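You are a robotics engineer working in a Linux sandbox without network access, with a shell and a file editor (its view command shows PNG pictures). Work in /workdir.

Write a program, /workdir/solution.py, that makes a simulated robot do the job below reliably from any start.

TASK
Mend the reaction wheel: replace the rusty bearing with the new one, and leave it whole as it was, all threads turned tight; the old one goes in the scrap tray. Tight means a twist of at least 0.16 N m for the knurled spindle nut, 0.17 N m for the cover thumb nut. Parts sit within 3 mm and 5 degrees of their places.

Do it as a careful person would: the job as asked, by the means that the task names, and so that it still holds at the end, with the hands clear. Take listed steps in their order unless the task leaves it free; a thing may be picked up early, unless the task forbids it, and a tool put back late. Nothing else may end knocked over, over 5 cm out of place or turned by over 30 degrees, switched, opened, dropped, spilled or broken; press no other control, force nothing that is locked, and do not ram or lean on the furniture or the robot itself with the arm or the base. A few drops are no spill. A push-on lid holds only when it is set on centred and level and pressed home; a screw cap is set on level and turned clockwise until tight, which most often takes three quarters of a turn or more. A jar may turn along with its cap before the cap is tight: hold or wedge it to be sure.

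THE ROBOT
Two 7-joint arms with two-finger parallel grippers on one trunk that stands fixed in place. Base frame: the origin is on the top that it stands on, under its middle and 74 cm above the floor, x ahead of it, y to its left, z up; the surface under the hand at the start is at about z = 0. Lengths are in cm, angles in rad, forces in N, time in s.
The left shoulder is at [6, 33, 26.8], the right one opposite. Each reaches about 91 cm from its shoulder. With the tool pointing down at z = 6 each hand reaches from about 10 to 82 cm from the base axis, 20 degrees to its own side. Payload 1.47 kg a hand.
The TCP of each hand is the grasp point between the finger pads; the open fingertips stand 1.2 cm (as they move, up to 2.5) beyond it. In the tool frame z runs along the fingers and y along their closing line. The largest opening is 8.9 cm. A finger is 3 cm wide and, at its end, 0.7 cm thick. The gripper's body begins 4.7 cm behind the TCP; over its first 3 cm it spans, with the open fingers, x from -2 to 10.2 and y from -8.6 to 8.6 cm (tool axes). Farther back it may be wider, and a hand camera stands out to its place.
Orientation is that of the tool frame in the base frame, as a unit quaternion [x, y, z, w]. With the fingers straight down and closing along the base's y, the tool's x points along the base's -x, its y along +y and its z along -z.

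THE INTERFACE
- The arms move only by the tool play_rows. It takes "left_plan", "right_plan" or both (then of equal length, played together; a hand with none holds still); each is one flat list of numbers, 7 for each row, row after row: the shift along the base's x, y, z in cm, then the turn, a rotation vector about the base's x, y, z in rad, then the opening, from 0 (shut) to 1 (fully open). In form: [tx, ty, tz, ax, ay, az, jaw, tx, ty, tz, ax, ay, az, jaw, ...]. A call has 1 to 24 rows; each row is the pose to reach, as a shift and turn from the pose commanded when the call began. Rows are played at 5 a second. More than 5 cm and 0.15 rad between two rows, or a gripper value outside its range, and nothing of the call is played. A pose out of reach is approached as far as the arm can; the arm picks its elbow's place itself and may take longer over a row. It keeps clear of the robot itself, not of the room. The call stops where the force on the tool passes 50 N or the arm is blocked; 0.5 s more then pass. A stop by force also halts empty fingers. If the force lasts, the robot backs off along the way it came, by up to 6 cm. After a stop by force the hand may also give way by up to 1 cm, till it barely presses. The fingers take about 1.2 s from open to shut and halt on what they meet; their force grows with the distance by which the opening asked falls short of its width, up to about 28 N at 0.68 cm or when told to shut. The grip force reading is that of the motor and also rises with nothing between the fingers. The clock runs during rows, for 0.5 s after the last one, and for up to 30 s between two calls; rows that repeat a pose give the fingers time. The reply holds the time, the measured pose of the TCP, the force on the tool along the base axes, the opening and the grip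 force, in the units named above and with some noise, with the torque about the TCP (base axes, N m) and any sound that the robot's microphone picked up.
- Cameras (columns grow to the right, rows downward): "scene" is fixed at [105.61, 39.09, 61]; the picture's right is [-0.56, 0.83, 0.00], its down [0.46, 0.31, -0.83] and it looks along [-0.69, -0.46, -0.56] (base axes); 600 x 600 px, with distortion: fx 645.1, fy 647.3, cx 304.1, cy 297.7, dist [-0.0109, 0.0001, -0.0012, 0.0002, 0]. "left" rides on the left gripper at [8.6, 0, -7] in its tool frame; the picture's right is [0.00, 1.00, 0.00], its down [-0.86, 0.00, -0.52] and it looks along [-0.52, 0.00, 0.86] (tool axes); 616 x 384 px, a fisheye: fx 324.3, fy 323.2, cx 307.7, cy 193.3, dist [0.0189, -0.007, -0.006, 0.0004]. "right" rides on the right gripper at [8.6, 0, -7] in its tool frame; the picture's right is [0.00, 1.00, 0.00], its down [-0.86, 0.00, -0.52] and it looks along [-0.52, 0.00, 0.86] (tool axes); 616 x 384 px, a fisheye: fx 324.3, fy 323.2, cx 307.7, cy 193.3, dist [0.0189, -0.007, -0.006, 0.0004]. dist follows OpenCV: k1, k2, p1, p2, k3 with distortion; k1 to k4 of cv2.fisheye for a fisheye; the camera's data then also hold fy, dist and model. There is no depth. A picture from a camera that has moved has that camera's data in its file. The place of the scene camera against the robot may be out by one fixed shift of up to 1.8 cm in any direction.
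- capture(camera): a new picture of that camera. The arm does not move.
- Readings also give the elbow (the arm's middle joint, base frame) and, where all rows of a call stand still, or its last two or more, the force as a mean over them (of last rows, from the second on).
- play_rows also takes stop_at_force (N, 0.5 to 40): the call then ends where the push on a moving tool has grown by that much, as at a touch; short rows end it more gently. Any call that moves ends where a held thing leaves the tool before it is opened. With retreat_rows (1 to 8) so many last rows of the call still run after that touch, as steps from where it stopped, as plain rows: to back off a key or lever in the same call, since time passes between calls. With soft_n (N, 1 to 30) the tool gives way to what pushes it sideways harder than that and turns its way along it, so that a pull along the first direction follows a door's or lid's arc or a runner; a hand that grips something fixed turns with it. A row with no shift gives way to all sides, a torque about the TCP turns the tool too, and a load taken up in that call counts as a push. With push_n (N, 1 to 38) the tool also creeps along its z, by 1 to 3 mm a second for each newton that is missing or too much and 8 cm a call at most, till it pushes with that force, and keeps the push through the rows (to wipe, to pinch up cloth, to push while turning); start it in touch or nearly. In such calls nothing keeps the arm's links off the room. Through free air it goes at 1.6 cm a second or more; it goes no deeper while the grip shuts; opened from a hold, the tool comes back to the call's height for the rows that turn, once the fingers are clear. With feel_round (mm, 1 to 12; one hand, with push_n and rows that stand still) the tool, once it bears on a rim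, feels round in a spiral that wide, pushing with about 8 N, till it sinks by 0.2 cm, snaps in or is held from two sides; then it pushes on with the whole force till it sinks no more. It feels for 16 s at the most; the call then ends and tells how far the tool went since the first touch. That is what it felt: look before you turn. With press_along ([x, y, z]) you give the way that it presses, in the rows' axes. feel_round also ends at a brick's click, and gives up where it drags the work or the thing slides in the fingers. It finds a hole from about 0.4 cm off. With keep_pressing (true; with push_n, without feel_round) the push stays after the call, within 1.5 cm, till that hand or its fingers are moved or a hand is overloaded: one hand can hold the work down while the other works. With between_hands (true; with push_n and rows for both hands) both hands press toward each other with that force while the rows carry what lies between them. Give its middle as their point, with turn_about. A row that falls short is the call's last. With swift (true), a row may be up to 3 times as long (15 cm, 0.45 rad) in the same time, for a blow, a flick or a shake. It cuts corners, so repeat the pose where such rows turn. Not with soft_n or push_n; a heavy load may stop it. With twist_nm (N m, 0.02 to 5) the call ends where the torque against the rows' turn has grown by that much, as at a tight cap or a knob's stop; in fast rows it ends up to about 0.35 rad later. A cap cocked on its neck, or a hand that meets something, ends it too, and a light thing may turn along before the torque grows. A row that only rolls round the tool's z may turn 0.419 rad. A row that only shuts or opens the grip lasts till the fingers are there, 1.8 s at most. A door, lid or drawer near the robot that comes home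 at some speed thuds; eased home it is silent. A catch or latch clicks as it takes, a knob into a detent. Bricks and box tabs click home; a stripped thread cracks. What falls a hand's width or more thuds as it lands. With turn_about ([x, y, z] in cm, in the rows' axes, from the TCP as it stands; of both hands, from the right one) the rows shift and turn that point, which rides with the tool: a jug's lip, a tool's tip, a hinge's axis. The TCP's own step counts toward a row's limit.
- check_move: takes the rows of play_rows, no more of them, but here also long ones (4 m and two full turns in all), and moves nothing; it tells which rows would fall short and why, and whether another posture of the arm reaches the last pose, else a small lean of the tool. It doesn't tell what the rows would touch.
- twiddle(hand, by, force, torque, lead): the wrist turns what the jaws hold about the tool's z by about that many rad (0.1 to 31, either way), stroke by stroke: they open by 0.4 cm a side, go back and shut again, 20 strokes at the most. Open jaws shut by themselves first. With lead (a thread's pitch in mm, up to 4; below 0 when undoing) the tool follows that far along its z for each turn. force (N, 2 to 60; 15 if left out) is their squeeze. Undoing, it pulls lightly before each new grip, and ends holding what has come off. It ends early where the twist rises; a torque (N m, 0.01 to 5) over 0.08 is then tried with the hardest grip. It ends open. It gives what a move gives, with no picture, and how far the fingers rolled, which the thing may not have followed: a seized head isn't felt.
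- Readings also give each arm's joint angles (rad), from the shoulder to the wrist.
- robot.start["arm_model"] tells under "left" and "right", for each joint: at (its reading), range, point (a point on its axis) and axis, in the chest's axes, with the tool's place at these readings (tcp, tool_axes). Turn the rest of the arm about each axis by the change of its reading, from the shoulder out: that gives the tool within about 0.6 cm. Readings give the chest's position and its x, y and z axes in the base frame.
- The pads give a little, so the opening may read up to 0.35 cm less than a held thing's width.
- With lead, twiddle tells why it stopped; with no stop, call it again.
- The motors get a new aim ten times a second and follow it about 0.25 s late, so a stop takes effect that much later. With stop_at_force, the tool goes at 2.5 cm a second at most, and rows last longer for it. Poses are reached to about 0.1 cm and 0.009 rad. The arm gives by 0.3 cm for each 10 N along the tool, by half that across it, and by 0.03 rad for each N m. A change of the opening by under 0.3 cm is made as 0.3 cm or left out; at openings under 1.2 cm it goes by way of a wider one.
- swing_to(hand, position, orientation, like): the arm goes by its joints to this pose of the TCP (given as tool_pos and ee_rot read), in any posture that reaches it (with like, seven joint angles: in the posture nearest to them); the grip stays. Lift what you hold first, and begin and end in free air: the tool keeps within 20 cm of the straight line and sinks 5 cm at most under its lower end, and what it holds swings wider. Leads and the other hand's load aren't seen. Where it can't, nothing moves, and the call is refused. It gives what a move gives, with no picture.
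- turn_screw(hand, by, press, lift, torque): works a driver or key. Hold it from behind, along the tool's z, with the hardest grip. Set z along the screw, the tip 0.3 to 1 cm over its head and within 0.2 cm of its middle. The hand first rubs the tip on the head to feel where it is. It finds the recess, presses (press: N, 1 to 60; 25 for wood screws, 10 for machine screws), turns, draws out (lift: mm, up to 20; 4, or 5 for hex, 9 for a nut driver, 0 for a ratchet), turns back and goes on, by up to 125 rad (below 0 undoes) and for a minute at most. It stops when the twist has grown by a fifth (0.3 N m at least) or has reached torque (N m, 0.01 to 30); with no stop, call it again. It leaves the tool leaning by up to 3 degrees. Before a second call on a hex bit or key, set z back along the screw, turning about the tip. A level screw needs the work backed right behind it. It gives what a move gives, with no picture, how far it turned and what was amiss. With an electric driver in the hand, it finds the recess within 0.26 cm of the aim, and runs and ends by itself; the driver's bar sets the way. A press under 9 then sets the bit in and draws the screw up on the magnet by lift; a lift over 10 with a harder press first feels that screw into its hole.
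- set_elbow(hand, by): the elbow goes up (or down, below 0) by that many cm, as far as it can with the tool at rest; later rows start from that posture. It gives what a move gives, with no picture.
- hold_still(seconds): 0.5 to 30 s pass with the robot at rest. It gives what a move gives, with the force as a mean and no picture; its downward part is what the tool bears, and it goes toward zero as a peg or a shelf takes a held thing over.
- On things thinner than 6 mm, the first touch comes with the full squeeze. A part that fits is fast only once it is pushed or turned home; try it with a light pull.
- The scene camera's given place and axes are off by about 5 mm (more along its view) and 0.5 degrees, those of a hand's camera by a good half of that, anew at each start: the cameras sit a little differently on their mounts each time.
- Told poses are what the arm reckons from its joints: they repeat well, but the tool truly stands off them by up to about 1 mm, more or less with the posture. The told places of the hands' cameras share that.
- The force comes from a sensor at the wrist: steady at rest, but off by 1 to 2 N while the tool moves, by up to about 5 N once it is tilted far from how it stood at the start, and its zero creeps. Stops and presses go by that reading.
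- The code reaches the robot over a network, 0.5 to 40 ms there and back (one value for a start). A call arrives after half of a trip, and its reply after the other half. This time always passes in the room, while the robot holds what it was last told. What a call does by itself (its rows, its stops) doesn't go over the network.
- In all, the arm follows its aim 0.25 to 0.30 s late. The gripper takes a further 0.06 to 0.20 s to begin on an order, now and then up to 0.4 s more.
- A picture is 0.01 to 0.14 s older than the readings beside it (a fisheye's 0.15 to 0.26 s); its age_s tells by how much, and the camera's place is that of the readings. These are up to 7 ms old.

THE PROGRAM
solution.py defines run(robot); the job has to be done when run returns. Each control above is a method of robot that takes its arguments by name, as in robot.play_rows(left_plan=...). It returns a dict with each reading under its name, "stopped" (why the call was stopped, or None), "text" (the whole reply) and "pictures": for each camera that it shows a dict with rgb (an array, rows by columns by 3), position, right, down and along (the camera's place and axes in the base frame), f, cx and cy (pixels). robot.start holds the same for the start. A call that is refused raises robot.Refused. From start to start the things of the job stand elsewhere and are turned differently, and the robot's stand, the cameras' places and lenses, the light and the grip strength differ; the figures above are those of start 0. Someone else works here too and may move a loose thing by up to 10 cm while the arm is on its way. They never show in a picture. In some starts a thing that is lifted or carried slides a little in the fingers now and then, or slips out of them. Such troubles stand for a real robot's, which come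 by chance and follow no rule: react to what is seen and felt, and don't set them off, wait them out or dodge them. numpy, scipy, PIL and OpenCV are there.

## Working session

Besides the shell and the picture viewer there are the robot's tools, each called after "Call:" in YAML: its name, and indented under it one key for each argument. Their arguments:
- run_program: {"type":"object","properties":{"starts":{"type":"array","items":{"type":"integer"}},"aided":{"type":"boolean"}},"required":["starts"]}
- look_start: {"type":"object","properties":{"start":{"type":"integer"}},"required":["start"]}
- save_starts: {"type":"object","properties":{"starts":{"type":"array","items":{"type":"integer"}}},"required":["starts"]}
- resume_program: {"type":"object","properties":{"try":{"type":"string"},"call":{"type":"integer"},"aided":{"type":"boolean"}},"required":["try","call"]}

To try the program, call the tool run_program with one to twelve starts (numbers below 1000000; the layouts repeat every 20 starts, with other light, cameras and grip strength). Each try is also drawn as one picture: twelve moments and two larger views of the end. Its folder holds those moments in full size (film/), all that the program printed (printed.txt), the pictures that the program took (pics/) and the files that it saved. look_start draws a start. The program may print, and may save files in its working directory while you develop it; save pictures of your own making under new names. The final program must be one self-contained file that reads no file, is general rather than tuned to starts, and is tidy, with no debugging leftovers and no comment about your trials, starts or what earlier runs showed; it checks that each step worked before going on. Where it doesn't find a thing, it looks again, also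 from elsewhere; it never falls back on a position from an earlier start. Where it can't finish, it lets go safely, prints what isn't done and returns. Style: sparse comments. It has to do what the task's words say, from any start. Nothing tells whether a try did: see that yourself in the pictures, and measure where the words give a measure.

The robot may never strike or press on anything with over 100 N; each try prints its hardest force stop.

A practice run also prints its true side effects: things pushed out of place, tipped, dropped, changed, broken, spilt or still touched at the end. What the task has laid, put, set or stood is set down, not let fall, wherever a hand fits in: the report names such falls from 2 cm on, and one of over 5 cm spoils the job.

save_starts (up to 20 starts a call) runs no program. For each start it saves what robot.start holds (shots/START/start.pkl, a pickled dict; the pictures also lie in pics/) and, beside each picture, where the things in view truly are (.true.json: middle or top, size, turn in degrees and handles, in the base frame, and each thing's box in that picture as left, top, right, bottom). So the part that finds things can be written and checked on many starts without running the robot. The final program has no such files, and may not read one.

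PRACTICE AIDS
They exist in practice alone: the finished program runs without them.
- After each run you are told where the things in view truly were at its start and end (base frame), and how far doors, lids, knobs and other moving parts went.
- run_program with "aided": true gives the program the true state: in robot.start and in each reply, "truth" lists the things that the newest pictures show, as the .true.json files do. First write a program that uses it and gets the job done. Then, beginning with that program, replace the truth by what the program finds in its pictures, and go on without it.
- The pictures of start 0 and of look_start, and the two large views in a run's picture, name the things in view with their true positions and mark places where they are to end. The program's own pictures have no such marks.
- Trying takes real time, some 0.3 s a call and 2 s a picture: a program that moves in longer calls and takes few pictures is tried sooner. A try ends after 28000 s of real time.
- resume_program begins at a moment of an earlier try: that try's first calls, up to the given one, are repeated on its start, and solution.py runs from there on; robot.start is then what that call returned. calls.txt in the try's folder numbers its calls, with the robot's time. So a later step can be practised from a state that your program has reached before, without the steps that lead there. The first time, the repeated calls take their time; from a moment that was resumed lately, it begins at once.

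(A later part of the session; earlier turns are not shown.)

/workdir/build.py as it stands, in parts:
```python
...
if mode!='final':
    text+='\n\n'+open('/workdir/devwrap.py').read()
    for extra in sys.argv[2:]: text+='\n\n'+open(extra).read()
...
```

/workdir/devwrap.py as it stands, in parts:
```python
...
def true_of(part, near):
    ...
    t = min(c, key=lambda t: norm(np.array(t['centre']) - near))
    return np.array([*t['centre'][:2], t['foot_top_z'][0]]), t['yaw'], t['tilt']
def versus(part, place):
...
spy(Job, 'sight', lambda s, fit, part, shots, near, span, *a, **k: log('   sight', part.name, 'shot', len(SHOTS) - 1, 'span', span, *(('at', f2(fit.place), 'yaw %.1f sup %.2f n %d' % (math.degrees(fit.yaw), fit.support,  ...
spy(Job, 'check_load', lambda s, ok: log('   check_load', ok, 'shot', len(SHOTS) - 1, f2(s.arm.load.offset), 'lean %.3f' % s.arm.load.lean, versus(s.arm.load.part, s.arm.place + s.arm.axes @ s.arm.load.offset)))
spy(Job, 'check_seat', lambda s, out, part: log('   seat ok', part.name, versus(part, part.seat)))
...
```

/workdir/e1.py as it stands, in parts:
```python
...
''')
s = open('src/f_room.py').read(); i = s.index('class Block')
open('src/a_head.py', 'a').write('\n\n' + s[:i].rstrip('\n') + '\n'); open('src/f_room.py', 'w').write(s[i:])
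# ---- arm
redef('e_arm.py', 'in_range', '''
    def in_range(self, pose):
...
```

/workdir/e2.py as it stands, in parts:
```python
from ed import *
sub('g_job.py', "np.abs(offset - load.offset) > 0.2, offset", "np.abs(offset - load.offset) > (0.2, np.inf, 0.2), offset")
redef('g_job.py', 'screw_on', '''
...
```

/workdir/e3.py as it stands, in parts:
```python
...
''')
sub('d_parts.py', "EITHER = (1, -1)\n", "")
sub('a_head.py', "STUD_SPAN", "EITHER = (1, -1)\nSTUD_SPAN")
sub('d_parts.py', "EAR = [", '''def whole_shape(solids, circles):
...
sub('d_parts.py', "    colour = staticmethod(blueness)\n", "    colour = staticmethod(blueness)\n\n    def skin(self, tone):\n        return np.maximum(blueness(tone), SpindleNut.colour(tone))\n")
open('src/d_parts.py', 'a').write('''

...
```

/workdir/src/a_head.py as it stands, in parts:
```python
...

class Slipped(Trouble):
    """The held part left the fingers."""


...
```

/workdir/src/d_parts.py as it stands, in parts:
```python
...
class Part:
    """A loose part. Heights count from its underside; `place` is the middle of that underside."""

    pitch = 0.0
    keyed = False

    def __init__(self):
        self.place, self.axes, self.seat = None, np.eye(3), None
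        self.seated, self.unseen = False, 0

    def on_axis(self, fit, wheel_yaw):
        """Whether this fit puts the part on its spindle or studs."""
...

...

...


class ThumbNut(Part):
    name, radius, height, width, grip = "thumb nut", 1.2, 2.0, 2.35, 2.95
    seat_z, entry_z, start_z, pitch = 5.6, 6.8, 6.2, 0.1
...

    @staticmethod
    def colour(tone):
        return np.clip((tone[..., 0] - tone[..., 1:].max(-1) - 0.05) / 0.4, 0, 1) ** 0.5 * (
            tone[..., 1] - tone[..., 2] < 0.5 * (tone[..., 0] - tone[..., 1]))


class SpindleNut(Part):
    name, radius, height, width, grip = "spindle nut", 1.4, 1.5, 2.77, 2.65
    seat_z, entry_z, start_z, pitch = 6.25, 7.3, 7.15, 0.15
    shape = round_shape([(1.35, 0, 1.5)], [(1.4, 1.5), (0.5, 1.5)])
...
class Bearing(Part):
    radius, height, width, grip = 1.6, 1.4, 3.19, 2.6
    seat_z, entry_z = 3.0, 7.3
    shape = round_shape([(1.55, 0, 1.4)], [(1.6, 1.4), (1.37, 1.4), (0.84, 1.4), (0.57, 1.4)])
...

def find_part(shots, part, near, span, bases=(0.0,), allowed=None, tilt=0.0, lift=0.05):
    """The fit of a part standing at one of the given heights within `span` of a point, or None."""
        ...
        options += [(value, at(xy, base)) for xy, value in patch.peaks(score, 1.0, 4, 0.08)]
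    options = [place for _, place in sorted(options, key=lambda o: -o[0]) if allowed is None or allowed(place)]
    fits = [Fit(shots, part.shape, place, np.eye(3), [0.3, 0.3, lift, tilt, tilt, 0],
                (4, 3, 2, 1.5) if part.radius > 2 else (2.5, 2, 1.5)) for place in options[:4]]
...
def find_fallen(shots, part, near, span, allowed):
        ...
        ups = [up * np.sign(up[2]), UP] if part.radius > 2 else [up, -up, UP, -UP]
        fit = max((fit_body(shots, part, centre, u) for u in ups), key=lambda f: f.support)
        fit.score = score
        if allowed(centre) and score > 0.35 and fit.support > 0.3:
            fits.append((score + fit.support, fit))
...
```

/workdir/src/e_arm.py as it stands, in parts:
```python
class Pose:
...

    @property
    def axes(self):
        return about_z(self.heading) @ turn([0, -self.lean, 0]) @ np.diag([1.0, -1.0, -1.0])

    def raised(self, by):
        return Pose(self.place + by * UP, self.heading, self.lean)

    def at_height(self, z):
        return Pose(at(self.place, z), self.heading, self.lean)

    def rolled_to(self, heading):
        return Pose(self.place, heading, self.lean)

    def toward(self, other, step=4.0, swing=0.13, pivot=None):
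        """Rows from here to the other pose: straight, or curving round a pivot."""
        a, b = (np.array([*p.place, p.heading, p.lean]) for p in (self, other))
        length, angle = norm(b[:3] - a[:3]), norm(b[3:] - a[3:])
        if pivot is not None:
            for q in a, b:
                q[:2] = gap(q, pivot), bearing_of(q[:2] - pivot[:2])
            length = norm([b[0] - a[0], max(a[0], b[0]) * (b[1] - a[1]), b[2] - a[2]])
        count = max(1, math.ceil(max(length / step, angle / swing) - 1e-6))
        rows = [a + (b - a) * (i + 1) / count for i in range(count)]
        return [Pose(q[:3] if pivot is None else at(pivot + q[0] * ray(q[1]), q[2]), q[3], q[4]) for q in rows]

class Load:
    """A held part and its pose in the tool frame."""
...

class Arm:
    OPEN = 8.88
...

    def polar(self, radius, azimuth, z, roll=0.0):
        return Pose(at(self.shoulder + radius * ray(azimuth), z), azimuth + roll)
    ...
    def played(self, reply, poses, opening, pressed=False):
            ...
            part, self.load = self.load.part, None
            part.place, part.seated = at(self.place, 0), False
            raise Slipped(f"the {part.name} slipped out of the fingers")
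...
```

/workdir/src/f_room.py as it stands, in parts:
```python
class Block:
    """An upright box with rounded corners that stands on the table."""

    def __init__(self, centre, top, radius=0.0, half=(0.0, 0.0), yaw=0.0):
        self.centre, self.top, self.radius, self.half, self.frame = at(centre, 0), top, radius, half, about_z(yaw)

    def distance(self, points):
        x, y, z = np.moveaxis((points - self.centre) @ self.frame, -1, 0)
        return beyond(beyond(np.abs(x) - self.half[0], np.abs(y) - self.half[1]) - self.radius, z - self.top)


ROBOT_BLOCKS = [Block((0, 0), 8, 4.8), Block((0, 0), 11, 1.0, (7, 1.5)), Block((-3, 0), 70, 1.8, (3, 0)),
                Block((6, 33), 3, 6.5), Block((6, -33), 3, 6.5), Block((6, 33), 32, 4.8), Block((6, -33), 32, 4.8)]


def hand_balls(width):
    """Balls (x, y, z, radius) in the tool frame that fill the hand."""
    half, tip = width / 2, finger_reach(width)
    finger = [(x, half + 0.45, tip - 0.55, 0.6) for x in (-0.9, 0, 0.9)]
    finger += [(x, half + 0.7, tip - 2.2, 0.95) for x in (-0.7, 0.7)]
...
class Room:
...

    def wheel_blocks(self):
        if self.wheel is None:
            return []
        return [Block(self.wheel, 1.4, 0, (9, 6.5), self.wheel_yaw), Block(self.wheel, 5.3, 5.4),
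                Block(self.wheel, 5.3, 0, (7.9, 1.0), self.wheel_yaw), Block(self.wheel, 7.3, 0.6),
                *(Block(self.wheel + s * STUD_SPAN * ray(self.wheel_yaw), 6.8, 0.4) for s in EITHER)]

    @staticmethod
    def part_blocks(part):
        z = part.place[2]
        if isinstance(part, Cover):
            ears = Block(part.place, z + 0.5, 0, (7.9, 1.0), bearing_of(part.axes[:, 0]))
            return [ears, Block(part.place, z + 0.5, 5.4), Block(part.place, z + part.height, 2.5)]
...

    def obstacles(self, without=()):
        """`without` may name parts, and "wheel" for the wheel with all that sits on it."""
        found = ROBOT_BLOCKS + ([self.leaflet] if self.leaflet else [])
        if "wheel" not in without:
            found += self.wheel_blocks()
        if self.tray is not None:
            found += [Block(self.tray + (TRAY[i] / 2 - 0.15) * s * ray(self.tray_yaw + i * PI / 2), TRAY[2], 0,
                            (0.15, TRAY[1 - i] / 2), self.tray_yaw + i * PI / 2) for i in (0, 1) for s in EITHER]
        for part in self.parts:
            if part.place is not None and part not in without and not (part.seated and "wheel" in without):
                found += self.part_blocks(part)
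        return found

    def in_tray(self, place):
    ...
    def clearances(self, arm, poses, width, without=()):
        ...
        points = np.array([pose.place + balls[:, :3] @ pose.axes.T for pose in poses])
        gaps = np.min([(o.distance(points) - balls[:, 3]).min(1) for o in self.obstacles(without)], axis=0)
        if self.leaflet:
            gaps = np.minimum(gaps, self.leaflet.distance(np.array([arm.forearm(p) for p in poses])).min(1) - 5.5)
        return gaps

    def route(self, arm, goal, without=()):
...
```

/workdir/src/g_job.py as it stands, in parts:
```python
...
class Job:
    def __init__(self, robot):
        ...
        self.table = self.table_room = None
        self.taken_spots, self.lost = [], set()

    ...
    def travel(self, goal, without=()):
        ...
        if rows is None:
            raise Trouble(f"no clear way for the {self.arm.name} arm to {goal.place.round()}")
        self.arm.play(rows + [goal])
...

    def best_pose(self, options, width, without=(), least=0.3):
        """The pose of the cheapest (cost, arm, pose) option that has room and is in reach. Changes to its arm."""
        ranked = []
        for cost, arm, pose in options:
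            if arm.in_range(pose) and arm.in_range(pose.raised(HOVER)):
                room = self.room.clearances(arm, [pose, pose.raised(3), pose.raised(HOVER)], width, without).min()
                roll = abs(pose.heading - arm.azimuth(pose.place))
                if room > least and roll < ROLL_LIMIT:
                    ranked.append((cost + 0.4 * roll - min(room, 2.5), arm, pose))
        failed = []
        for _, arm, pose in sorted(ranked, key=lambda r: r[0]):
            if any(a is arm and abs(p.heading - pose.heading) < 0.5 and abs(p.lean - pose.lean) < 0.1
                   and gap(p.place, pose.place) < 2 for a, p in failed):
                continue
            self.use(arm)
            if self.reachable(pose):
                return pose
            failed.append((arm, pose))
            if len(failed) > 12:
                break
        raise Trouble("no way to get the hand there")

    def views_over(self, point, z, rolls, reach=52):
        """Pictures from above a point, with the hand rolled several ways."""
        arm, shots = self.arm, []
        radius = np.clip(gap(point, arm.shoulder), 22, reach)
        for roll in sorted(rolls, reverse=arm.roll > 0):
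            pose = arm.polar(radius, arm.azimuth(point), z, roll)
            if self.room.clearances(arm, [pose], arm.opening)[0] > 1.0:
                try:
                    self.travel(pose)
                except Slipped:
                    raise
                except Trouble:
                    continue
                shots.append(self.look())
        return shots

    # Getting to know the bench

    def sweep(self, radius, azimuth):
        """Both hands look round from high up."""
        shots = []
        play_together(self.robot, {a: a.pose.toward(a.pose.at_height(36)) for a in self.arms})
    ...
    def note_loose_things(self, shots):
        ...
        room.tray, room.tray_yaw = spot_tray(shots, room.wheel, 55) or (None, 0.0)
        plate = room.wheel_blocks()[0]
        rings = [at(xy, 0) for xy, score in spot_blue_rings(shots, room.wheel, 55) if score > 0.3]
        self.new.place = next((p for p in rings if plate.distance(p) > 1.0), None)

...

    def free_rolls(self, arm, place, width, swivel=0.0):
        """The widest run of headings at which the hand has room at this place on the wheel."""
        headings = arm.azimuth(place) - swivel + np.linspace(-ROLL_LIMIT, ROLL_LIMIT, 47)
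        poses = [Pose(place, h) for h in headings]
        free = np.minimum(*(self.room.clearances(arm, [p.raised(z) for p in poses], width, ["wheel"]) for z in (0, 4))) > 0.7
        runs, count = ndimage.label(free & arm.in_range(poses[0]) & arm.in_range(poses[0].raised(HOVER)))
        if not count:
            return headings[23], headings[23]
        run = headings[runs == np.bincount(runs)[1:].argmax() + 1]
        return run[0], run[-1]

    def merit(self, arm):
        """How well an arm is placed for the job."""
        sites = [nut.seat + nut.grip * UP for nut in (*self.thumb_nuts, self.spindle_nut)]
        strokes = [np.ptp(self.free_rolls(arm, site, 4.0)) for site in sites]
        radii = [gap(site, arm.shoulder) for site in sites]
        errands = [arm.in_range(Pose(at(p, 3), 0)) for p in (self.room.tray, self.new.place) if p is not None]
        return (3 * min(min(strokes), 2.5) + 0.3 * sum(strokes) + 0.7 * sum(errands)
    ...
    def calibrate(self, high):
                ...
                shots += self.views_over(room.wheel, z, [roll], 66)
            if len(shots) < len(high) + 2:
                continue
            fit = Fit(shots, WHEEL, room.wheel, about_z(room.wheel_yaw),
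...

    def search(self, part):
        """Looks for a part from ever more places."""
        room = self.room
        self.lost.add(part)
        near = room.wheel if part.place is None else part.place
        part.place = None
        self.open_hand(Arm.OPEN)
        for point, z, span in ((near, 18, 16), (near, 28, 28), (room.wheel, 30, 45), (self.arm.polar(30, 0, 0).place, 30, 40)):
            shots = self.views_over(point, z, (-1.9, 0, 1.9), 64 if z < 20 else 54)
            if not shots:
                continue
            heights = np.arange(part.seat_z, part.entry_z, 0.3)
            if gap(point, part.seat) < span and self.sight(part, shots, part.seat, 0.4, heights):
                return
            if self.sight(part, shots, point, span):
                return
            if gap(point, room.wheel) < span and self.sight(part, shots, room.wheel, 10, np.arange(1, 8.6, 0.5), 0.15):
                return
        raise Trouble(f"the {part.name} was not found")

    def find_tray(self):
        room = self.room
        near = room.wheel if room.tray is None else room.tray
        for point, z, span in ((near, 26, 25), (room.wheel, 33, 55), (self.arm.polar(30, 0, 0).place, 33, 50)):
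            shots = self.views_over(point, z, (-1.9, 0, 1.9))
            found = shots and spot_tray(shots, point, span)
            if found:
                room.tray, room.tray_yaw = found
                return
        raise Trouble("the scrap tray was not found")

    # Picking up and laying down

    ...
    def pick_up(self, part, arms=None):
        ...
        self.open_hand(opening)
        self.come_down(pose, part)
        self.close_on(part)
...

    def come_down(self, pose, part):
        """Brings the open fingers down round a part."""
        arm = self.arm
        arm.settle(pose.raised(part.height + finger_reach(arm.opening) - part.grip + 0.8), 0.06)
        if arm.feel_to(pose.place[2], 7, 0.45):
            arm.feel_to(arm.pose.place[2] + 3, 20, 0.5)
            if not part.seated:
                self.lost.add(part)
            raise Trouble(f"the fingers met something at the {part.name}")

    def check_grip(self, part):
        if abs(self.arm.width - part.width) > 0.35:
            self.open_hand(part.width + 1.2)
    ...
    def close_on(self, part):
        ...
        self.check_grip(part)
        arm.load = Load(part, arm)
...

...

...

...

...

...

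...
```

```bash
cd /workdir && cat > e4.py <<'EOF'
from ed import *
# ---- parts
sub('d_parts.py', '''    """A loose part. Heights count from its underside; `place` is the middle of that underside."""

    pitch = 0.0
    keyed = False
''', '''    """A loose part. Heights count from its underside; `place` is the middle of that underside.

    width, grip: the opening and the TCP's height that hold it; waist: the middle of the gripped stretch;
    seat_z, start_z, entry_z: its height when fitted, on the start of its thread and on the tip of its pin.
    """

    pitch = 0.0
    keyed = reversible = False
''')
sub('d_parts.py', "    def on_axis(self, fit, wheel_yaw):", '''    @property
    def centre(self):
        return self.place + self.axes[:, 2] * self.height / 2

    @property
    def tilt(self):
        return math.acos(np.clip(self.axes[2, 2], -1, 1))

    def flipped(self, place, axes):
        return place + axes[:, 2] * self.height, axes * (1, -1, -1)

    def rest_at(self, fit):
        """Takes the fit's pose; where that is nearly upright, on its side or upside down, quite so."""
        centre, self.axes = fit.place + fit.axes[:, 2] * self.height / 2, fit.axes
        quarters = round(fit.tilt / (PI / 2))
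        rest = quarters * PI / 2 - fit.tilt
        if abs(rest) < (0.08 if self.radius > 2 else 0.22):
            self.axes = turn(rest * ray(bearing_of(fit.axes[:, 2]) + PI / 2)) @ fit.axes
            on_table = self.radius if quarters == 1 else self.height / 2
            centre = at(centre, on_table) if abs(centre[2] - on_table) < 0.28 else centre
        self.place = centre - self.axes[:, 2] * self.height / 2

    def on_axis(self, fit, wheel_yaw):''')
sub('d_parts.py', '''    name, radius, height, width, grip = "thumb nut", 1.2, 2.0, 2.35, 2.95''', '''    name, radius, height, width, grip, waist = "thumb nut", 1.2, 2.0, 2.35, 2.95, 1.35''')
sub('d_parts.py', '''    name, radius, height, width, grip = "spindle nut", 1.4, 1.5, 2.77, 2.65''', '''    name, radius, height, width, grip, waist = "spindle nut", 1.4, 1.5, 2.77, 2.65, 0.86''')
sub('d_parts.py', '''    radius, height, width, grip = 1.6, 1.4, 3.19, 2.6
    seat_z, entry_z = 3.0, 7.3''', '''    radius, height, width, grip, waist = 1.6, 1.4, 3.19, 2.6, 0.7
    seat_z, entry_z, reversible = 3.0, 7.3, True''')
sub('d_parts.py', "        fit = max((fit_body(shots, part, centre, u) for u in ups), key=lambda f: f.support)\n        fit.score = score\n",
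    "        fit = max((fit_body(shots, part, centre, u) for u in ups), key=lambda f: f.support + 0.04 * f.axes[2, 2])\n")
sub('d_parts.py', "def find_part(shots, part, near, span, bases=(0.0,), allowed=None, tilt=0.0, lift=0.05):", "def find_standing(shots, part, near, span, bases, allowed, lift):")
sub('d_parts.py', " if allowed is None or allowed(place)]", " if allowed(place + part.height / 2 * UP)]")
sub('d_parts.py', "[0.3, 0.3, lift, tilt, tilt, 0]", "[0.3, 0.3, lift, 0, 0, 0]")
# ---- arm
s = open('src/e_arm.py').read(); a = s.index('class Load:'); b = s.index('class Arm:')
s = s[:a] + '''def plain_grip(part, heading, lean, slant):
    """Holds the part by its axis at a slant to it, with the fingertips as deep as without a slant."""
    tip, own = finger_reach(part.width), Pose(UP, heading, lean - slant).axes
    rise = part.grip - tip + tip * math.cos(slant) + 1.4 * abs(math.sin(slant))
    back = (rise - part.height + 0.4) * math.tan(slant)
    return Pose(part.centre - (rise - part.height / 2) * own[:, 2] - back * own[:, 0], heading, lean)


def tumbled_grip(part, heading, turning):
    """Holds a small part that lies on its side or its head; `turning` leaves room for a quarter turn."""
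    now, then = (part.radius, part.waist) if part.tilt < 2.4 else (part.height - part.waist, part.radius)
    pose, deep, aside = Pose(part.place + part.waist * part.axes[:, 2], heading), now - 0.2, 0.0
    if turning:
        pose.lean = TURNING_LEAN
        leans = TURNING_LEAN + np.array([0, PI / 2])
        deep, aside = np.linalg.solve(np.c_[np.cos(leans), -np.sin(leans)], (now - 0.1, then) - 1.5 * np.abs(np.sin(leans)))
    pose.place += pose.axes @ (aside, 0, deep - finger_reach(part.width))
    return pose


def grips(part, azimuth):
    """(cost, pose) for the ways to take hold of a part as it lies."""
    up, headings = part.axes[:, 2], list(azimuth + np.arange(-2.1, 2.2, 0.3))
    for line in [up] * (part.tilt > 0.05) + [part.axes[:, 0]] * part.keyed:
        headings += [azimuth + wrap(bearing_of(line) - azimuth, PI) + k * PI for k in (-1, 0, 1)]
    for heading in headings:
        skew, along = abs(up @ ray(heading + PI / 2)), math.atan2(-up @ ray(heading), up[2])
        if skew > 0.17:
            continue
        cost = 10 * skew + 3 * (part.keyed and abs(part.axes[:, 0] @ ray(heading + PI / 2)) > 0.02)
        if part.tilt > 0.9 and part.radius < 2:
            yield cost + 6, tumbled_grip(part, heading, False)
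            if along < 0 or part.tilt > 2.4:
                yield cost, tumbled_grip(part, heading, True)
            continue
        for slant in (0, 0.2, 0.35, 0.5, 0.7, -0.2, -0.35):
            if -0.45 < along + slant < 0.95 and not (slant and part.seated):
                pose = plain_grip(part, heading, along + slant, slant)
                for aside in (0,) if part.seated else (0, -0.9, 0.9):
                    yield (cost + 4 * bool(slant or aside) + 4 * abs(slant) + 2 * abs(aside),
                           Pose(pose.place + aside * pose.axes[:, 0], heading, pose.lean))


class Load:
    """A held part and its pose in the tool frame."""

    def __init__(self, part):
        self.part, self.offset, self.axes = part, part.grip * UP, np.diag([1.0, -1.0, -1.0])

    def note(self, arm, place, axes):
        """Takes over a pose in the room, squared up and centred as the pads leave it."""
        centre, axes = (place + axes[:, 2] * self.part.height / 2 - arm.place) @ arm.axes, arm.axes.T @ axes
        up = axes[:, 2] * (1, 0, 1) / norm(axes[::2, 2])
        self.offset, self.axes = centre * (1, 0, 1) - up * self.part.height / 2, turn(np.cross(axes[:, 2], up)) @ axes
        return self

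    @property
    def lean(self):
        """The lean of the tool at which the part is level."""
        lean = math.atan2(self.axes[0, 2], -self.axes[2, 2])
        return lean if abs(lean) > 0.02 else 0.0

    @property
    def askew(self):
        return abs(self.lean) > 0.06 or abs(self.offset[0]) > 0.4

    def resting(self):
        """The lean at which to lay the part down, as near to upright as can be, and its underside's height then."""
        part = self.part
        for quarters, z in ((0, 0.0), (1, part.radius), (-1, part.radius), (2, part.height)):
            lean = wrap(self.lean - quarters * PI / 2)
            if -0.5 < lean < 1.25 or part.radius > 2:
                break
        return float(np.clip(lean, -0.5, 1.25)), z

    def pose_for(self, place, heading, lean=None):
        pose = Pose(place, heading, self.lean if lean is None else lean)
        pose.place = pose.place - pose.axes @ self.offset
        return pose

    def heading_for(self, yaw):
        return yaw - bearing_of(Pose(UP, 0, self.lean).axes @ self.axes[:, 0])


''' + s[b:]
s = 'TURNING_LEAN = -0.4\n\n\n' + s
open('src/e_arm.py', 'w').write(s)
sub('e_arm.py', "part.place, part.seated = at(self.place, 0), False", "part.place, part.axes, part.seated = at(self.place, 0), np.eye(3), False")
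# ---- room
s = open('src/f_room.py').read(); b = s.index('def hand_balls')
s = '''class Block:
    """An upright box with rounded corners that stands on the table; with `wall`, a hollow one."""

    def __init__(self, centre, top, radius=0.0, half=(0.0, 0.0), yaw=0.0, wall=np.inf):
        self.centre, self.frame = at(centre, 0), about_z(yaw)
        self.top, self.radius, self.half, self.wall = top, radius, half, wall

    def distance(self, points):
        x, y, z = np.moveaxis((points - self.centre) @ self.frame, -1, 0)
        side = beyond(np.abs(x) - self.half[0], np.abs(y) - self.half[1]) - self.radius
        return beyond(np.maximum(side, -side - self.wall), z - self.top)


STAND_BAR = Block((0, 0), 11, 1.0, (7, 1.5))
ROBOT_BLOCKS = [STAND_BAR, Block((0, 0), 8, 4.8), Block((-3, 0), 70, 1.8, (3, 0)),
                *(Block((6, 33 * s), top, radius) for s in EITHER for top, radius in ((3, 6.5), (32, 4.8)))]


''' + s[b:]
open('src/f_room.py', 'w').write(s)
redef('f_room.py', 'wheel_blocks', '''
    def wheel_blocks(self):
        if self.wheel is None:
            return []
        studs = [self.wheel + s * STUD_SPAN * ray(self.wheel_yaw) for s in EITHER]
        return [Block(self.wheel, 1.0, 0, (9, 6.5), self.wheel_yaw), Block(self.wheel, 5.2, 5.4, wall=0.45),
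                Block(self.wheel, 2.9, 3.1), Block(self.wheel, 7.3, 0.6), *(Block(stud, 6.8, 0.4) for stud in studs),
                *(Block(stud, 5.2, 0, (1.4, 1.1), self.wheel_yaw) for stud in studs)]

    def over_plate(self, point):
        return self.wheel_blocks()[0].distance(at(point, 0)) < 0
''')
redef('f_room.py', 'part_blocks', '''
    @staticmethod
    def part_blocks(part):
        if part.tilt > 0.15:
            return [Block(part.centre, part.centre[2] + part.radius * math.sin(part.tilt) + 0.7, part.radius + 0.2)]
        z = part.place[2]
        ears = [Block(part.place, z + 0.37, 0, EAR[1], bearing_of(part.axes[:, 0]))] * part.keyed
        return ears + [Block(part.place, z + top, radius) for _, _, radius, _, top in part.body.solids]
''')
redef('f_room.py', 'obstacles', '''
    def obstacles(self, without=()):
        """`without` may name parts, blocks, and "wheel" for the wheel with all that sits on it."""
        found = ROBOT_BLOCKS + ([self.leaflet] if self.leaflet else [])
        if "wheel" not in without:
            found += self.wheel_blocks()
        if self.tray is not None:
            found += [Block(self.tray, TRAY[2], 0, (TRAY[0] / 2, TRAY[1] / 2), self.tray_yaw, 0.3)]
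        for part in self.parts:
            if part.place is not None and part not in without and not (part.seated and "wheel" in without):
                found += self.part_blocks(part)
        return [o for o in found if o not in without]
''')
sub('f_room.py', '''        gaps = np.min([(o.distance(points) - balls[:, 3]).min(1) for o in self.obstacles(without)], axis=0)
        if self.leaflet:
            gaps = np.minimum(gaps, self.leaflet.distance(np.array([arm.forearm(p) for p in poses])).min(1) - 5.5)
        return gaps
''', '''        forearms, obstacles = np.array([arm.forearm(pose) for pose in poses]), self.obstacles(without)
        return np.min([(o.distance(points) - balls[:, 3]).min(1) for o in obstacles]
                      + [o.distance(forearms).min(1) - 5.5 for o in obstacles if o not in ROBOT_BLOCKS], axis=0)
''')
redef('f_room.py', 'route', '''
    def ways(self, arm, start, goal):
        """(cost, stops, pivot) for ways up, across and down; the hand rolls as it goes, or at one of some places."""
        def carried(pose, place):
            return Pose(place, arm.azimuth(place) + pose.heading - arm.azimuth(pose.place), pose.lean)

        for lift, sloped, pivot in itertools.product((0, 2.5, 5, 9, 15, 24), (False, True), (None, arm.shoulder)):
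            a, b = (p.raised(lift) if sloped else p.at_height(max(start.place[2], goal.place[2]) + lift) for p in (start, goal))
            cost, z = lift + 2 * sloped + 0.3 * (pivot is not None), min(a.place[2], b.place[2])
            yield cost, [start, a, b, goal], pivot
            places = [(0.6, a.place), (0.6, b.place), (3, at(self.wheel, z))]
            places += [(5, a.place + 10 * ray(angle)) for angle in np.arange(6) * PI / 3]
            for extra, place in places:
                yield cost + extra, [start, a, carried(a, place), carried(b, place), b, goal], pivot

    def route(self, arm, goal, without=()):
        """Rows that take the hand to the goal, as low as is safe; or None."""
        start = arm.pose
        width = arm.width if arm.load else arm.opening
        ends = self.clearances(arm, [start, goal], width, without)
        refusals = 0
        for _, stops, pivot in sorted(self.ways(arm, start, goal), key=lambda way: way[0]):
            legs = [(p, q) for p, q in zip(stops, stops[1:])
                    if norm(q.place - p.place) + abs(q.heading - p.heading) + abs(q.lean - p.lean) > 1e-6]
            fine = [start] + [r for p, q in legs for r in p.toward(q, 1.5, 0.15, pivot)]
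            needed = np.full(len(fine), 1.5)
            for end, margin in zip((start, goal), ends):
                near = np.array([gap(p.place, end.place) < 3 for p in fine])
                needed[near] = np.minimum(needed[near], margin - 0.2)
            between = [p for p in fine if min(norm(p.place - start.place), norm(p.place - goal.place)) > 2]
            if arm.in_range(start) and arm.in_range(goal) and not all(map(arm.in_range, between[::2])):
                continue
            if (self.clearances(arm, fine, width, without) < needed).any():
                continue
            rows = [start] * (not legs)
            for p, q in legs:
                rolling = norm(q.place - p.place) + abs(q.lean) + abs(p.lean) < 1e-6 and not arm.load
                rows += [p] * (rolling and not rows)
                rows += p.toward(q, 3.0 if arm.load else 4.2, 0.4 if rolling else 0.13, pivot) + [q]
            if arm.can_follow(rows):
                return rows
            refusals += 1
            if refusals > 7:
                break
        return None
''')
# ---- job
J = 'g_job.py'
sub(J, "        self.taken_spots, self.lost = [], set()", "        self.taken_spots, self.failed_grips, self.lost = [], [], set()\n        self.something_fell = False")
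redef(J, 'best_pose', '''
    def best_pose(self, options, width, without=(), least=0.3):
        """The pose of the cheapest (cost, arm, pose) option that has room and is in reach. Changes to its arm."""
        ranked = []
        for arm, group in itertools.groupby(options, key=lambda option: option[1]):
            group = [(cost + 0.4 * abs(arm.roll_for(pose)), pose) for cost, _, pose in group
                     if abs(arm.roll_for(pose)) < ROLL_LIMIT and arm.in_range(pose) and arm.in_range(pose.raised(HOVER))]
            if group:
                rooms = np.min([self.room.clearances(arm, [pose.raised(z) for _, pose in group], width, without)
                                for z in (0, 3, HOVER)], axis=0)
                ranked += [(cost - min(room, 2.5), arm, pose) for (cost, pose), room in zip(group, rooms) if room > least]
        failed = {arm: [] for arm in self.arms}
        for _, arm, pose in sorted(ranked, key=lambda option: option[0]):
            if len(failed[arm]) < 16 and not any(map(pose.resembles, failed[arm])):
                self.use(arm)
                if self.reachable(pose):
                    return pose
                failed[arm].append(pose)
        raise Trouble("no way to get the hand there")
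''')
sub('e_arm.py', "    def toward(self, other,", '''    def resembles(self, other):
        return abs(self.heading - other.heading) < 0.5 and abs(self.lean - other.lean) < 0.1 and gap(self.place, other.place) < 2

    def toward(self, other,''')
sub('e_arm.py', "    def polar(self,", '''    def roll_for(self, pose):
        return pose.heading - self.azimuth(pose.place)

    def polar(self,''')
sub('f_room.py', "arm.azimuth(place) + pose.heading - arm.azimuth(pose.place)", "arm.azimuth(place) + arm.roll_for(pose)")
redef(J, 'views_over', '''
    def views_over(self, point, z, rolls, reach=52):
        """Pictures from above a point with the hand rolled several ways, or from as near to that as there is room."""
        arm, shots = self.arm, []
        above = arm.polar(np.clip(gap(point, arm.shoulder), 22, reach), arm.azimuth(point), z)
        shifts = [0 * UP] + [size * ray(angle) for size in (4, 9) for angle in np.arange(6) * PI / 3]
        changes = sorted(itertools.product(shifts, (0, 0.35, -0.35, 0.7, -0.7)), key=lambda c: 0.12 * norm(c[0]) + abs(c[1]))
        for roll in sorted(rolls, reverse=arm.roll > 0):
            poses = [Pose(above.place + shift, above.heading + roll + more) for shift, more in changes if abs(roll + more) < 2.4]
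            rooms = self.room.clearances(arm, poses, arm.opening)
            for pose in [p for p, room in zip(poses, rooms) if room > 1.0 and arm.in_range(p)][:3]:
                try:
                    self.travel(pose)
                except Slipped:
                    raise
                except Trouble:
                    continue
                shots.append(self.look())
                break
        return shots
''')
sub(J, "        plate = room.wheel_blocks()[0]\n", "")
sub(J, "if plate.distance(p) > 1.0), None)", "if room.wheel_blocks()[0].distance(p) > 1.0), None)")
redef(J, 'free_rolls', '''
    def free_rolls(self, arm, place, width, swivel=0.0):
        """The widest run of headings at which the hand has room at this place on the wheel."""
        headings = arm.azimuth(place) - swivel + np.linspace(-2.5, 2.5, 51)
        poses = [Pose(place + z * UP, heading) for z in (0, 4) for heading in headings]
        if not (arm.in_range(poses[0]) and arm.in_range(poses[0].raised(HOVER))):
            return headings[25], headings[25]
        strict, lax = (self.room.clearances(arm, poses, width, without).reshape(2, -1).min(0)
                       for without in (["wheel"], ["wheel", STAND_BAR]))
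        run = headings[25:26]
        for margin in (0.7, 0.0, -0.6, -1.2):
            runs, count = ndimage.label((lax > 0.7) & (strict > margin))
            run = headings[runs == np.bincount(runs)[1:].argmax() + 1] if count else run
            if np.ptp(run) > 1.0:
                break
        return run[0], run[-1]
''')
sub(J, "            if len(shots) < len(high) + 2:\n", "            if len(shots) < len(high) + 3:\n")
redef(J, 'sight', '''
    def open_to(self, part):
        """A test of whether the middle of the part can be at a point."""
        unsure = [p for p in self.room.parts if p is part or p in self.lost or part.radius > 2 and not p.seated]
        solids = self.room.obstacles([*unsure, STAND_BAR])
        return lambda point: (gap(point, part.seat) < 0.5
                              or all(solid.distance(point) > (-0.7 if part.radius > 2 else 0.2) for solid in solids))

    def sight(self, part, shots, near, span, bases=(0.0,)):
        """Looks for the part standing upright at one of some heights, and notes where it is."""
        lift = 0.05 if self.arm.calibrated and len(bases) == 1 else 0.3
        fit = find_standing(shots, part, near, span, bases, self.open_to(part), lift)
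        if fit:
            part.place, part.axes, part.seated = fit.place, fit.axes, part.on_axis(fit, self.room.wheel_yaw)
            self.lost.discard(part)
        return fit

    def sight_fallen(self, part, shots, near, span):
        """Looks for the part lying anyhow, and notes where it is."""
        fit = find_fallen(shots, part, near, span, self.open_to(part)) if len(shots) > 1 else None
        if fit:
            part.rest_at(fit)
            if part.reversible and part.axes[:, 2] @ (UP + 0.3 * ray(self.arm.azimuth(part.place))) < 0:
                part.place, part.axes = part.flipped(part.place, part.axes)
            part.seated = False
            self.lost.discard(part)
        return fit

    def sight_on_axis(self, part, shots):
        fit = self.sight(part, shots, part.seat, 0.4, np.arange(part.seat_z, part.entry_z, 0.3))
        return fit and part.seated
''')
redef(J, 'search', '''
    def search(self, part):
        """Looks for a part from ever more places, and has a closer look at whatever seems to be it."""
        room = self.room
        near = room.wheel if part.place is None else part.place
        self.open_hand(Arm.OPEN)
        wide = [(self.arm.polar(42, self.arm.side * azimuth, 0).place, 30, 38) for azimuth in (-0.6, 0.1, 0.9)]
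        for point, z, span in ((near, 18, 16), (near, 28, 28), (room.wheel, 30, 45), *wide):
            self.forget(part)
            shots = self.views_over(point, z, (-1.9, 0, 1.9), 64 if z < 20 else 54)
            if shots and gap(point, part.seat) < span and self.sight_on_axis(part, shots):
                return
            for hunt in self.sight_fallen, self.sight:
                if shots and hunt(part, shots, point, span) and self.look_closely(part):
                    return
        self.forget(part)
        part.place = near
        raise Trouble(f"the {part.name} was not found")

    def forget(self, part):
        self.lost.add(part)
        part.place, part.axes, part.seated = None, np.eye(3), False

    def look_closely(self, part):
        centre = part.centre
        shots = self.views_over(centre, centre[2] + (12 if part.radius > 2 else 9), (-1.7, 0, 1.7), 66)
        if shots and (gap(centre, part.seat) < 1 and self.sight_on_axis(part, shots)
                      or self.sight_fallen(part, shots, centre, 2 + 0.3 * part.radius) or self.sight(part, shots, centre, 3)):
            return True
        self.forget(part)
        return False
''')
redef(J, 'grasps', '''
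    def best_grip(self, part, arms, opening):
        options = [(cost + 12 * (arm is not self.main) + 5 * sum(map(pose.resembles, self.failed_grips)), arm, pose)
                   for arm in arms for cost, pose in grips(part, arm.azimuth(part.centre))]
        return self.best_pose(options, opening, [part, "wheel"] if part.seated else [part], 0.05)
''')
redef(J, 'grasp', '')
redef(J, 'pick_up', '''
    def pick_up(self, part, arms):
        for _ in range(4):
            standing = part.tilt < 0.01 and part.place[2] < 0.28
            opening = part.width + (2.2 if standing else 1.2)
            pose = self.best_grip(part, arms, opening)
            self.travel(pose.raised(HOVER))
            if not standing:
                break
            self.open_hand(max(opening, 7.0))
            believed, ears = at(part.place, 0), bearing_of(part.axes[:, 0])
            shots = [self.look()]
            if not (self.sight(part, shots, believed, 1.5) or self.sight(part, shots, believed, 13)):
                self.search(part)
                continue
            part.place = at(part.place, 0)
            swing = wrap(bearing_of(part.axes[:, 0]) - ears, PI) * part.keyed
            if gap(part.place, believed) < 1.2 and abs(swing) < 0.15:
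                pose = Pose(part.place + about_z(swing) @ (pose.place - believed), pose.heading + swing, pose.lean)
                break
        else:
            raise Trouble(f"the {part.name} does not stay where it is seen")
        self.open_hand(opening)
        self.come_down(pose, part)
        self.close_on(part)
        self.lift(part)
''')
redef(J, 'come_down', '''
    def come_down(self, pose, part):
        """Brings the open fingers down round a part."""
        arm = self.arm
        arm.settle(pose.raised(2.8 if part.tilt < 0.1 else 3.8), 0.06)
        if arm.feel_to(pose.place[2], 7, 0.45):
            arm.feel_to(arm.pose.place[2] + 3, 20, 0.5)
            if not part.seated:
                self.lost.add(part)
                self.failed_grips.append(pose)
            raise Trouble(f"the fingers met something at the {part.name}")
''')
sub(J, "        arm.load = Load(part, arm)\n", "        arm.load = Load(part).note(arm, part.place, part.axes)\n")
sub(J, "arm.load = Load(nut, arm)", "arm.load = Load(nut).note(arm, nut.place, nut.axes)")
sub(J, "        on_wheel = part.place[2] > 0.6\n        top = arm.pose.place[2] + (part.entry_z + 0.6 - part.place[2] if on_wheel else 0)",
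    "        on_wheel = self.room.over_plate(part.centre)\n        top = arm.pose.place[2] + on_wheel * max(part.entry_z + 0.6 - part.centre[2] + part.height / 2, 1.0)")
sub(J, '''        place, axes = arm.place + arm.axes @ load.offset, arm.axes @ load.axes
        leeway = [0.2, 0.2, 0.4, 0.06, 0.06, 0] if part.radius > 2 else [0.12, 0.12, 0.25, 0, 0, 0]
        fits = [Fit(shots, part.shape, place - slide * UP, axes, leeway, (7, 5, 4, 3, 2, 1.5)[part.radius < 2:])
                for slide in (0, -0.25, 0.25, 0.5, 0.75, 1.0)]
        fit = with_ears(shots, part, max(fits, key=lambda f: f.support - 0.08 * norm(f.place - place)), 0.4)
''', '''        place, axes = arm.place + arm.axes @ load.offset, arm.axes @ load.axes
        if part.pitch and self.something_fell:
            upright, on_head = (fit_held(shots, part, part.body, *pose) for pose in ((place, axes), part.flipped(place, axes)))
            if on_head.support > max(upright.support + 0.03, 0.38):
                load.note(arm, on_head.place, on_head.axes)
                return True
        fit = with_ears(shots, part, fit_held(shots, part, part.shape, place, axes), 0.4)
''')
open('src/d_parts.py', 'a').write('''

def fit_held(shots, part, shape, place, axes):
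    """The fit of a part in the fingers, where it may have slid."""
    leeway = [0.2, 0.2, 0.4, 0.06, 0.06, 0] if part.radius > 2 else [0.12, 0.12, 0.25, 0, 0, 0]
    fits = [Fit(shots, shape, place - slide * UP, axes, leeway, (7, 5, 4, 3, 2, 1.5)[part.radius < 2:])
            for slide in (0, -0.25, 0.25, 0.5, 0.75, 1.0)]
    return max(fits, key=lambda f: f.support - 0.08 * norm(f.place - place))
''')
redef(J, 'free_spots', '''
    def free_spots(self, part, arms, best_radius):
        """Places on bare table for a part: roomy, near the wheel, and with nothing to be carried over on the way."""
        room, points = self.room, self.table.points(0.0)
        space = np.min([o.distance(points) for o in room.obstacles([part])]
                       + [self.table.away(spot) - 4 for spot in [room.tray, *self.taken_spots]], axis=0)
        space = np.minimum(space, self.table_room) - part.radius
        score = np.minimum(space, 7.0) - 0.12 * self.table.away(room.wheel) - 50 * (space < 1.5)
        for arm in arms:
            radius = self.table.away(arm.shoulder)
            score -= 0.5 * np.maximum(np.abs(radius - best_radius[0]) - best_radius[1], 0) + 50 * (np.abs(radius - 44) > 24)
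        for tall in ROBOT_BLOCKS + [room.leaflet] * bool(room.leaflet):
            score -= 0.4 * np.maximum(13 - tall.distance(points + 10 * UP), 0)
        ways = points - room.wheel
        for other in [p for p in room.parts if p is not part and p.place is not None and not p.seated]:
            share = np.clip(ways @ (other.place - room.wheel) / ((ways ** 2).sum(-1) + 1), 0, 1)
            passing = np.linalg.norm(room.wheel + ways * share[..., None] - at(other.place, 0), axis=-1)
            score -= 3 * (passing < part.radius + other.radius + 1)
        return [at(xy, 0) for xy, _ in self.table.peaks(score, 5, 8, -20)]
''')
redef(J, 'put_aside', '''
    def put_aside(self, part, arms=None):
        """Lays a part on a free bit of table that the given arms can reach."""
        self.hold(part)
        arm, load = self.arm, self.arm.load
        lean, z = load.resting()
        options = []
        for rank, spot in enumerate(self.free_spots(part, arms or {arm, self.main}, (53, 4) if lean > 0.8 else (43, 15))):
            for roll in np.arange(-1.8, 1.9, 0.3):
                pose = load.pose_for(at(spot, z), arm.azimuth(spot) + roll, lean)
                top_inward = -(pose.axes @ load.axes[:, 2]) @ ray(arm.azimuth(spot))
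                options.append((0.7 * rank + 3 * top_inward, arm, pose))
        pose = self.best_pose(options, part.width + 2.2)
        spot = pose.place + pose.axes @ load.offset
        self.travel(pose.raised(5.0))
        if abs(load.lean) < 0.75:
            self.check_load()
            lean, z = load.resting()
        self.lay_down(load.pose_for(at(spot, z), pose.heading, lean), at(spot, z), 1.6)
        self.check_laid(part)

    def check_laid(self, part):
        shots, z = [self.look()], part.place[2]
        if part.tilt < 0.3:
            seen = self.sight(part, shots, part.place, 2.0)
        else:
            fit = Fit(shots, part.body, part.place, part.axes, [0.3, 0.3, 0.02, 0, 0, 0.1], (6, 4, 3, 2, 1.5))
            seen = fit.support > 0.33
            part.rest_at(fit)
        part.place = at(part.place, z)
        if not seen:
            self.lost.add(part)
''')
sub(J, "        part.place, part.axes = spot.copy(), about_z(bearing_of(arm.axes @ arm.load.axes[:, 0]))\n", "        part.place, part.axes = spot, pose.axes @ arm.load.axes\n")
redef(J, 'hold', '''
    def hold(self, part, arms=None):
        """Gets the part into a hand, from wherever it is."""
        if self.arm.load:
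            return
        if part in self.lost:
            self.search(part)
        if part.seated and part.pitch:
            self.use(self.main)
            self.unscrew(part)
        else:
            self.pick_up(part, arms or self.arms)

    def hold_well(self, part, arm):
        """Gets the part squarely into this hand, laying it down and taking it afresh as often as that needs."""
        for _ in range(7):
            try:
                self.hold(part, [arm])
            except OutOfReach:
                self.hold(part)
            if self.arm is arm and not arm.load.askew:
                return
            self.put_aside(part, {self.arm, arm})
        raise Trouble(f"the {part.name} cannot be taken upright")
''')
sub('a_head.py', "class Slipped(", 'class OutOfReach(Trouble):\n    """The hand cannot get to a place."""\n\n\nclass Slipped(')
sub(J, 'raise Trouble("no way to get the hand there")', 'raise OutOfReach("no way to get the hand there")')
sub(J, 'raise Trouble(f"no clear way for', 'raise OutOfReach(f"no clear way for')
redef(J, 'scrap', '''
    def scrap(self, part):
        """Lays the part in the tray, with whichever hand reaches that."""
        room = self.room
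        if part in self.lost and not self.arm.load:
            self.search(part)
            if room.in_tray(part.centre) and part.tilt < 0.1:
                return
        if not self.arm.load:
            self.tray_pose(self.arms, Load(part))
        self.hold_well(part, self.arm)
        arm, load = self.arm, self.arm.load
        for _ in range(4):
            try:
                pose = self.tray_pose([arm], load)
            except OutOfReach:
                self.put_aside(part, self.arms)
                raise
            self.travel(pose.raised(HOVER + 3 * arm.in_range(pose.raised(HOVER + 3))))
            believed, believed_yaw = room.tray, room.tray_yaw
            found = spot_tray([self.look()], believed, 14)
            if not found:
                self.find_tray()
                continue
            room.tray, room.tray_yaw = found
            if gap(room.tray, believed) < 1.5 and abs(wrap(room.tray_yaw - believed_yaw, PI)) < 0.2:
                break
        else:
            raise Trouble("the tray does not stay where it is seen")
        pose = self.tray_pose([arm], load)
        self.travel(pose.raised(4.0))
        self.lay_down(pose, at(pose.place + pose.axes @ load.offset, TRAY_FLOOR), 0.9)
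        self.check_tray(part, [self.look()])
''')
redef(J, 'tray_poses', '''
    def tray_pose(self, arms, load):
        options, leans = [], (0, 0.2, 0.35, 0.5, -0.2, -0.35)
        for arm, x, y, roll, lean in itertools.product(arms, (0, -2.5, 2.5), (0, -1, 1), np.arange(-2.1, 2.2, 0.3), leans):
            spot = self.room.tray + about_z(self.room.tray_yaw) @ (x, y, TRAY_FLOOR + load.part.radius * abs(math.sin(lean)))
            cost = 0.3 * abs(x) + abs(y) + 8 * abs(lean) + 12 * (arm is not self.main)
            options.append((cost, arm, load.pose_for(spot, arm.azimuth(spot) + roll, load.lean + lean)))
        return self.best_pose(options, load.part.width + 0.9, least=0.15)
''')
sub(J, "        middle = self.best_pose(options, width, [\"wheel\"])\n        self.travel(middle.raised(4.0), [nut])", "        middle = self.best_pose(options, width, [\"wheel\", STAND_BAR])\n        self.travel(middle.raised(4.0), [nut])")
sub(J, "arm.roll - middle.heading + arm.azimuth(site))", "arm.roll - arm.roll_for(middle))")
sub(J, "        if load.part.unseen == 1 or abs(load.lean) > 0.06 or abs(load.offset[0]) > 0.4:", "        if load.part.unseen == 1 or load.askew:")
sub(J, '''            self.hold(part)
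            if self.arm is not self.main or abs(self.arm.load.lean) > 0.06:
                self.put_aside(part)
                self.hold(part)
                if self.arm is not self.main or abs(self.arm.load.lean) > 0.06:
                    raise Trouble(f"the {part.name} is not held upright")
''', '''            self.hold_well(part, self.main)
''')
sub(J, "                    self.lost.add(part)\n                self.back_off()", "                    self.lost.add(part)\n                    self.something_fell = True\n                self.back_off()")
sub(J, "        for _ in range(7):\n            try:\n                return step(part)", "        for _ in range(9):\n            try:\n                return step(part)")
EOF
python3 e4.py && python3 - <<'EOF'
s=open('/workdir/devwrap.py').read()
s=s.replace("return np.array([*t['centre'][:2], t['foot_top_z'][0]]), t['yaw'], t['tilt']","return np.array(t['centre']) - part.height / 2 * UP, t['yaw'], t['tilt']")
s=s.replace("spy(Job, 'check_load'","""spy(Job, 'sight_fallen', lambda s, fit, part, shots, near, span: log('   fallen', part.name, 'shot', len(SHOTS) - 1, 'n', len(shots), 'span', span, *(('at', f2(part.centre), 'tilt %.0f sup %.2f' % (math.degrees(part.tilt), fit.support), versus(part, part.centre - part.height / 2 * UP)) if fit else ('NONE', versus(part, np.array(near, float))))))
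spy(Job, 'check_laid', lambda s, out, part: log('   laid', part.name, 'LOST' * (part in s.lost), 'tilt %.0f' % math.degrees(part.tilt), versus(part, part.centre - part.height / 2 * UP)))
spy(Job, 'check_load'""",1)
open('/workdir/devwrap.py','w').write(s)
EOF
python3 build.py dev
```

```text
dev 2023 lines
```

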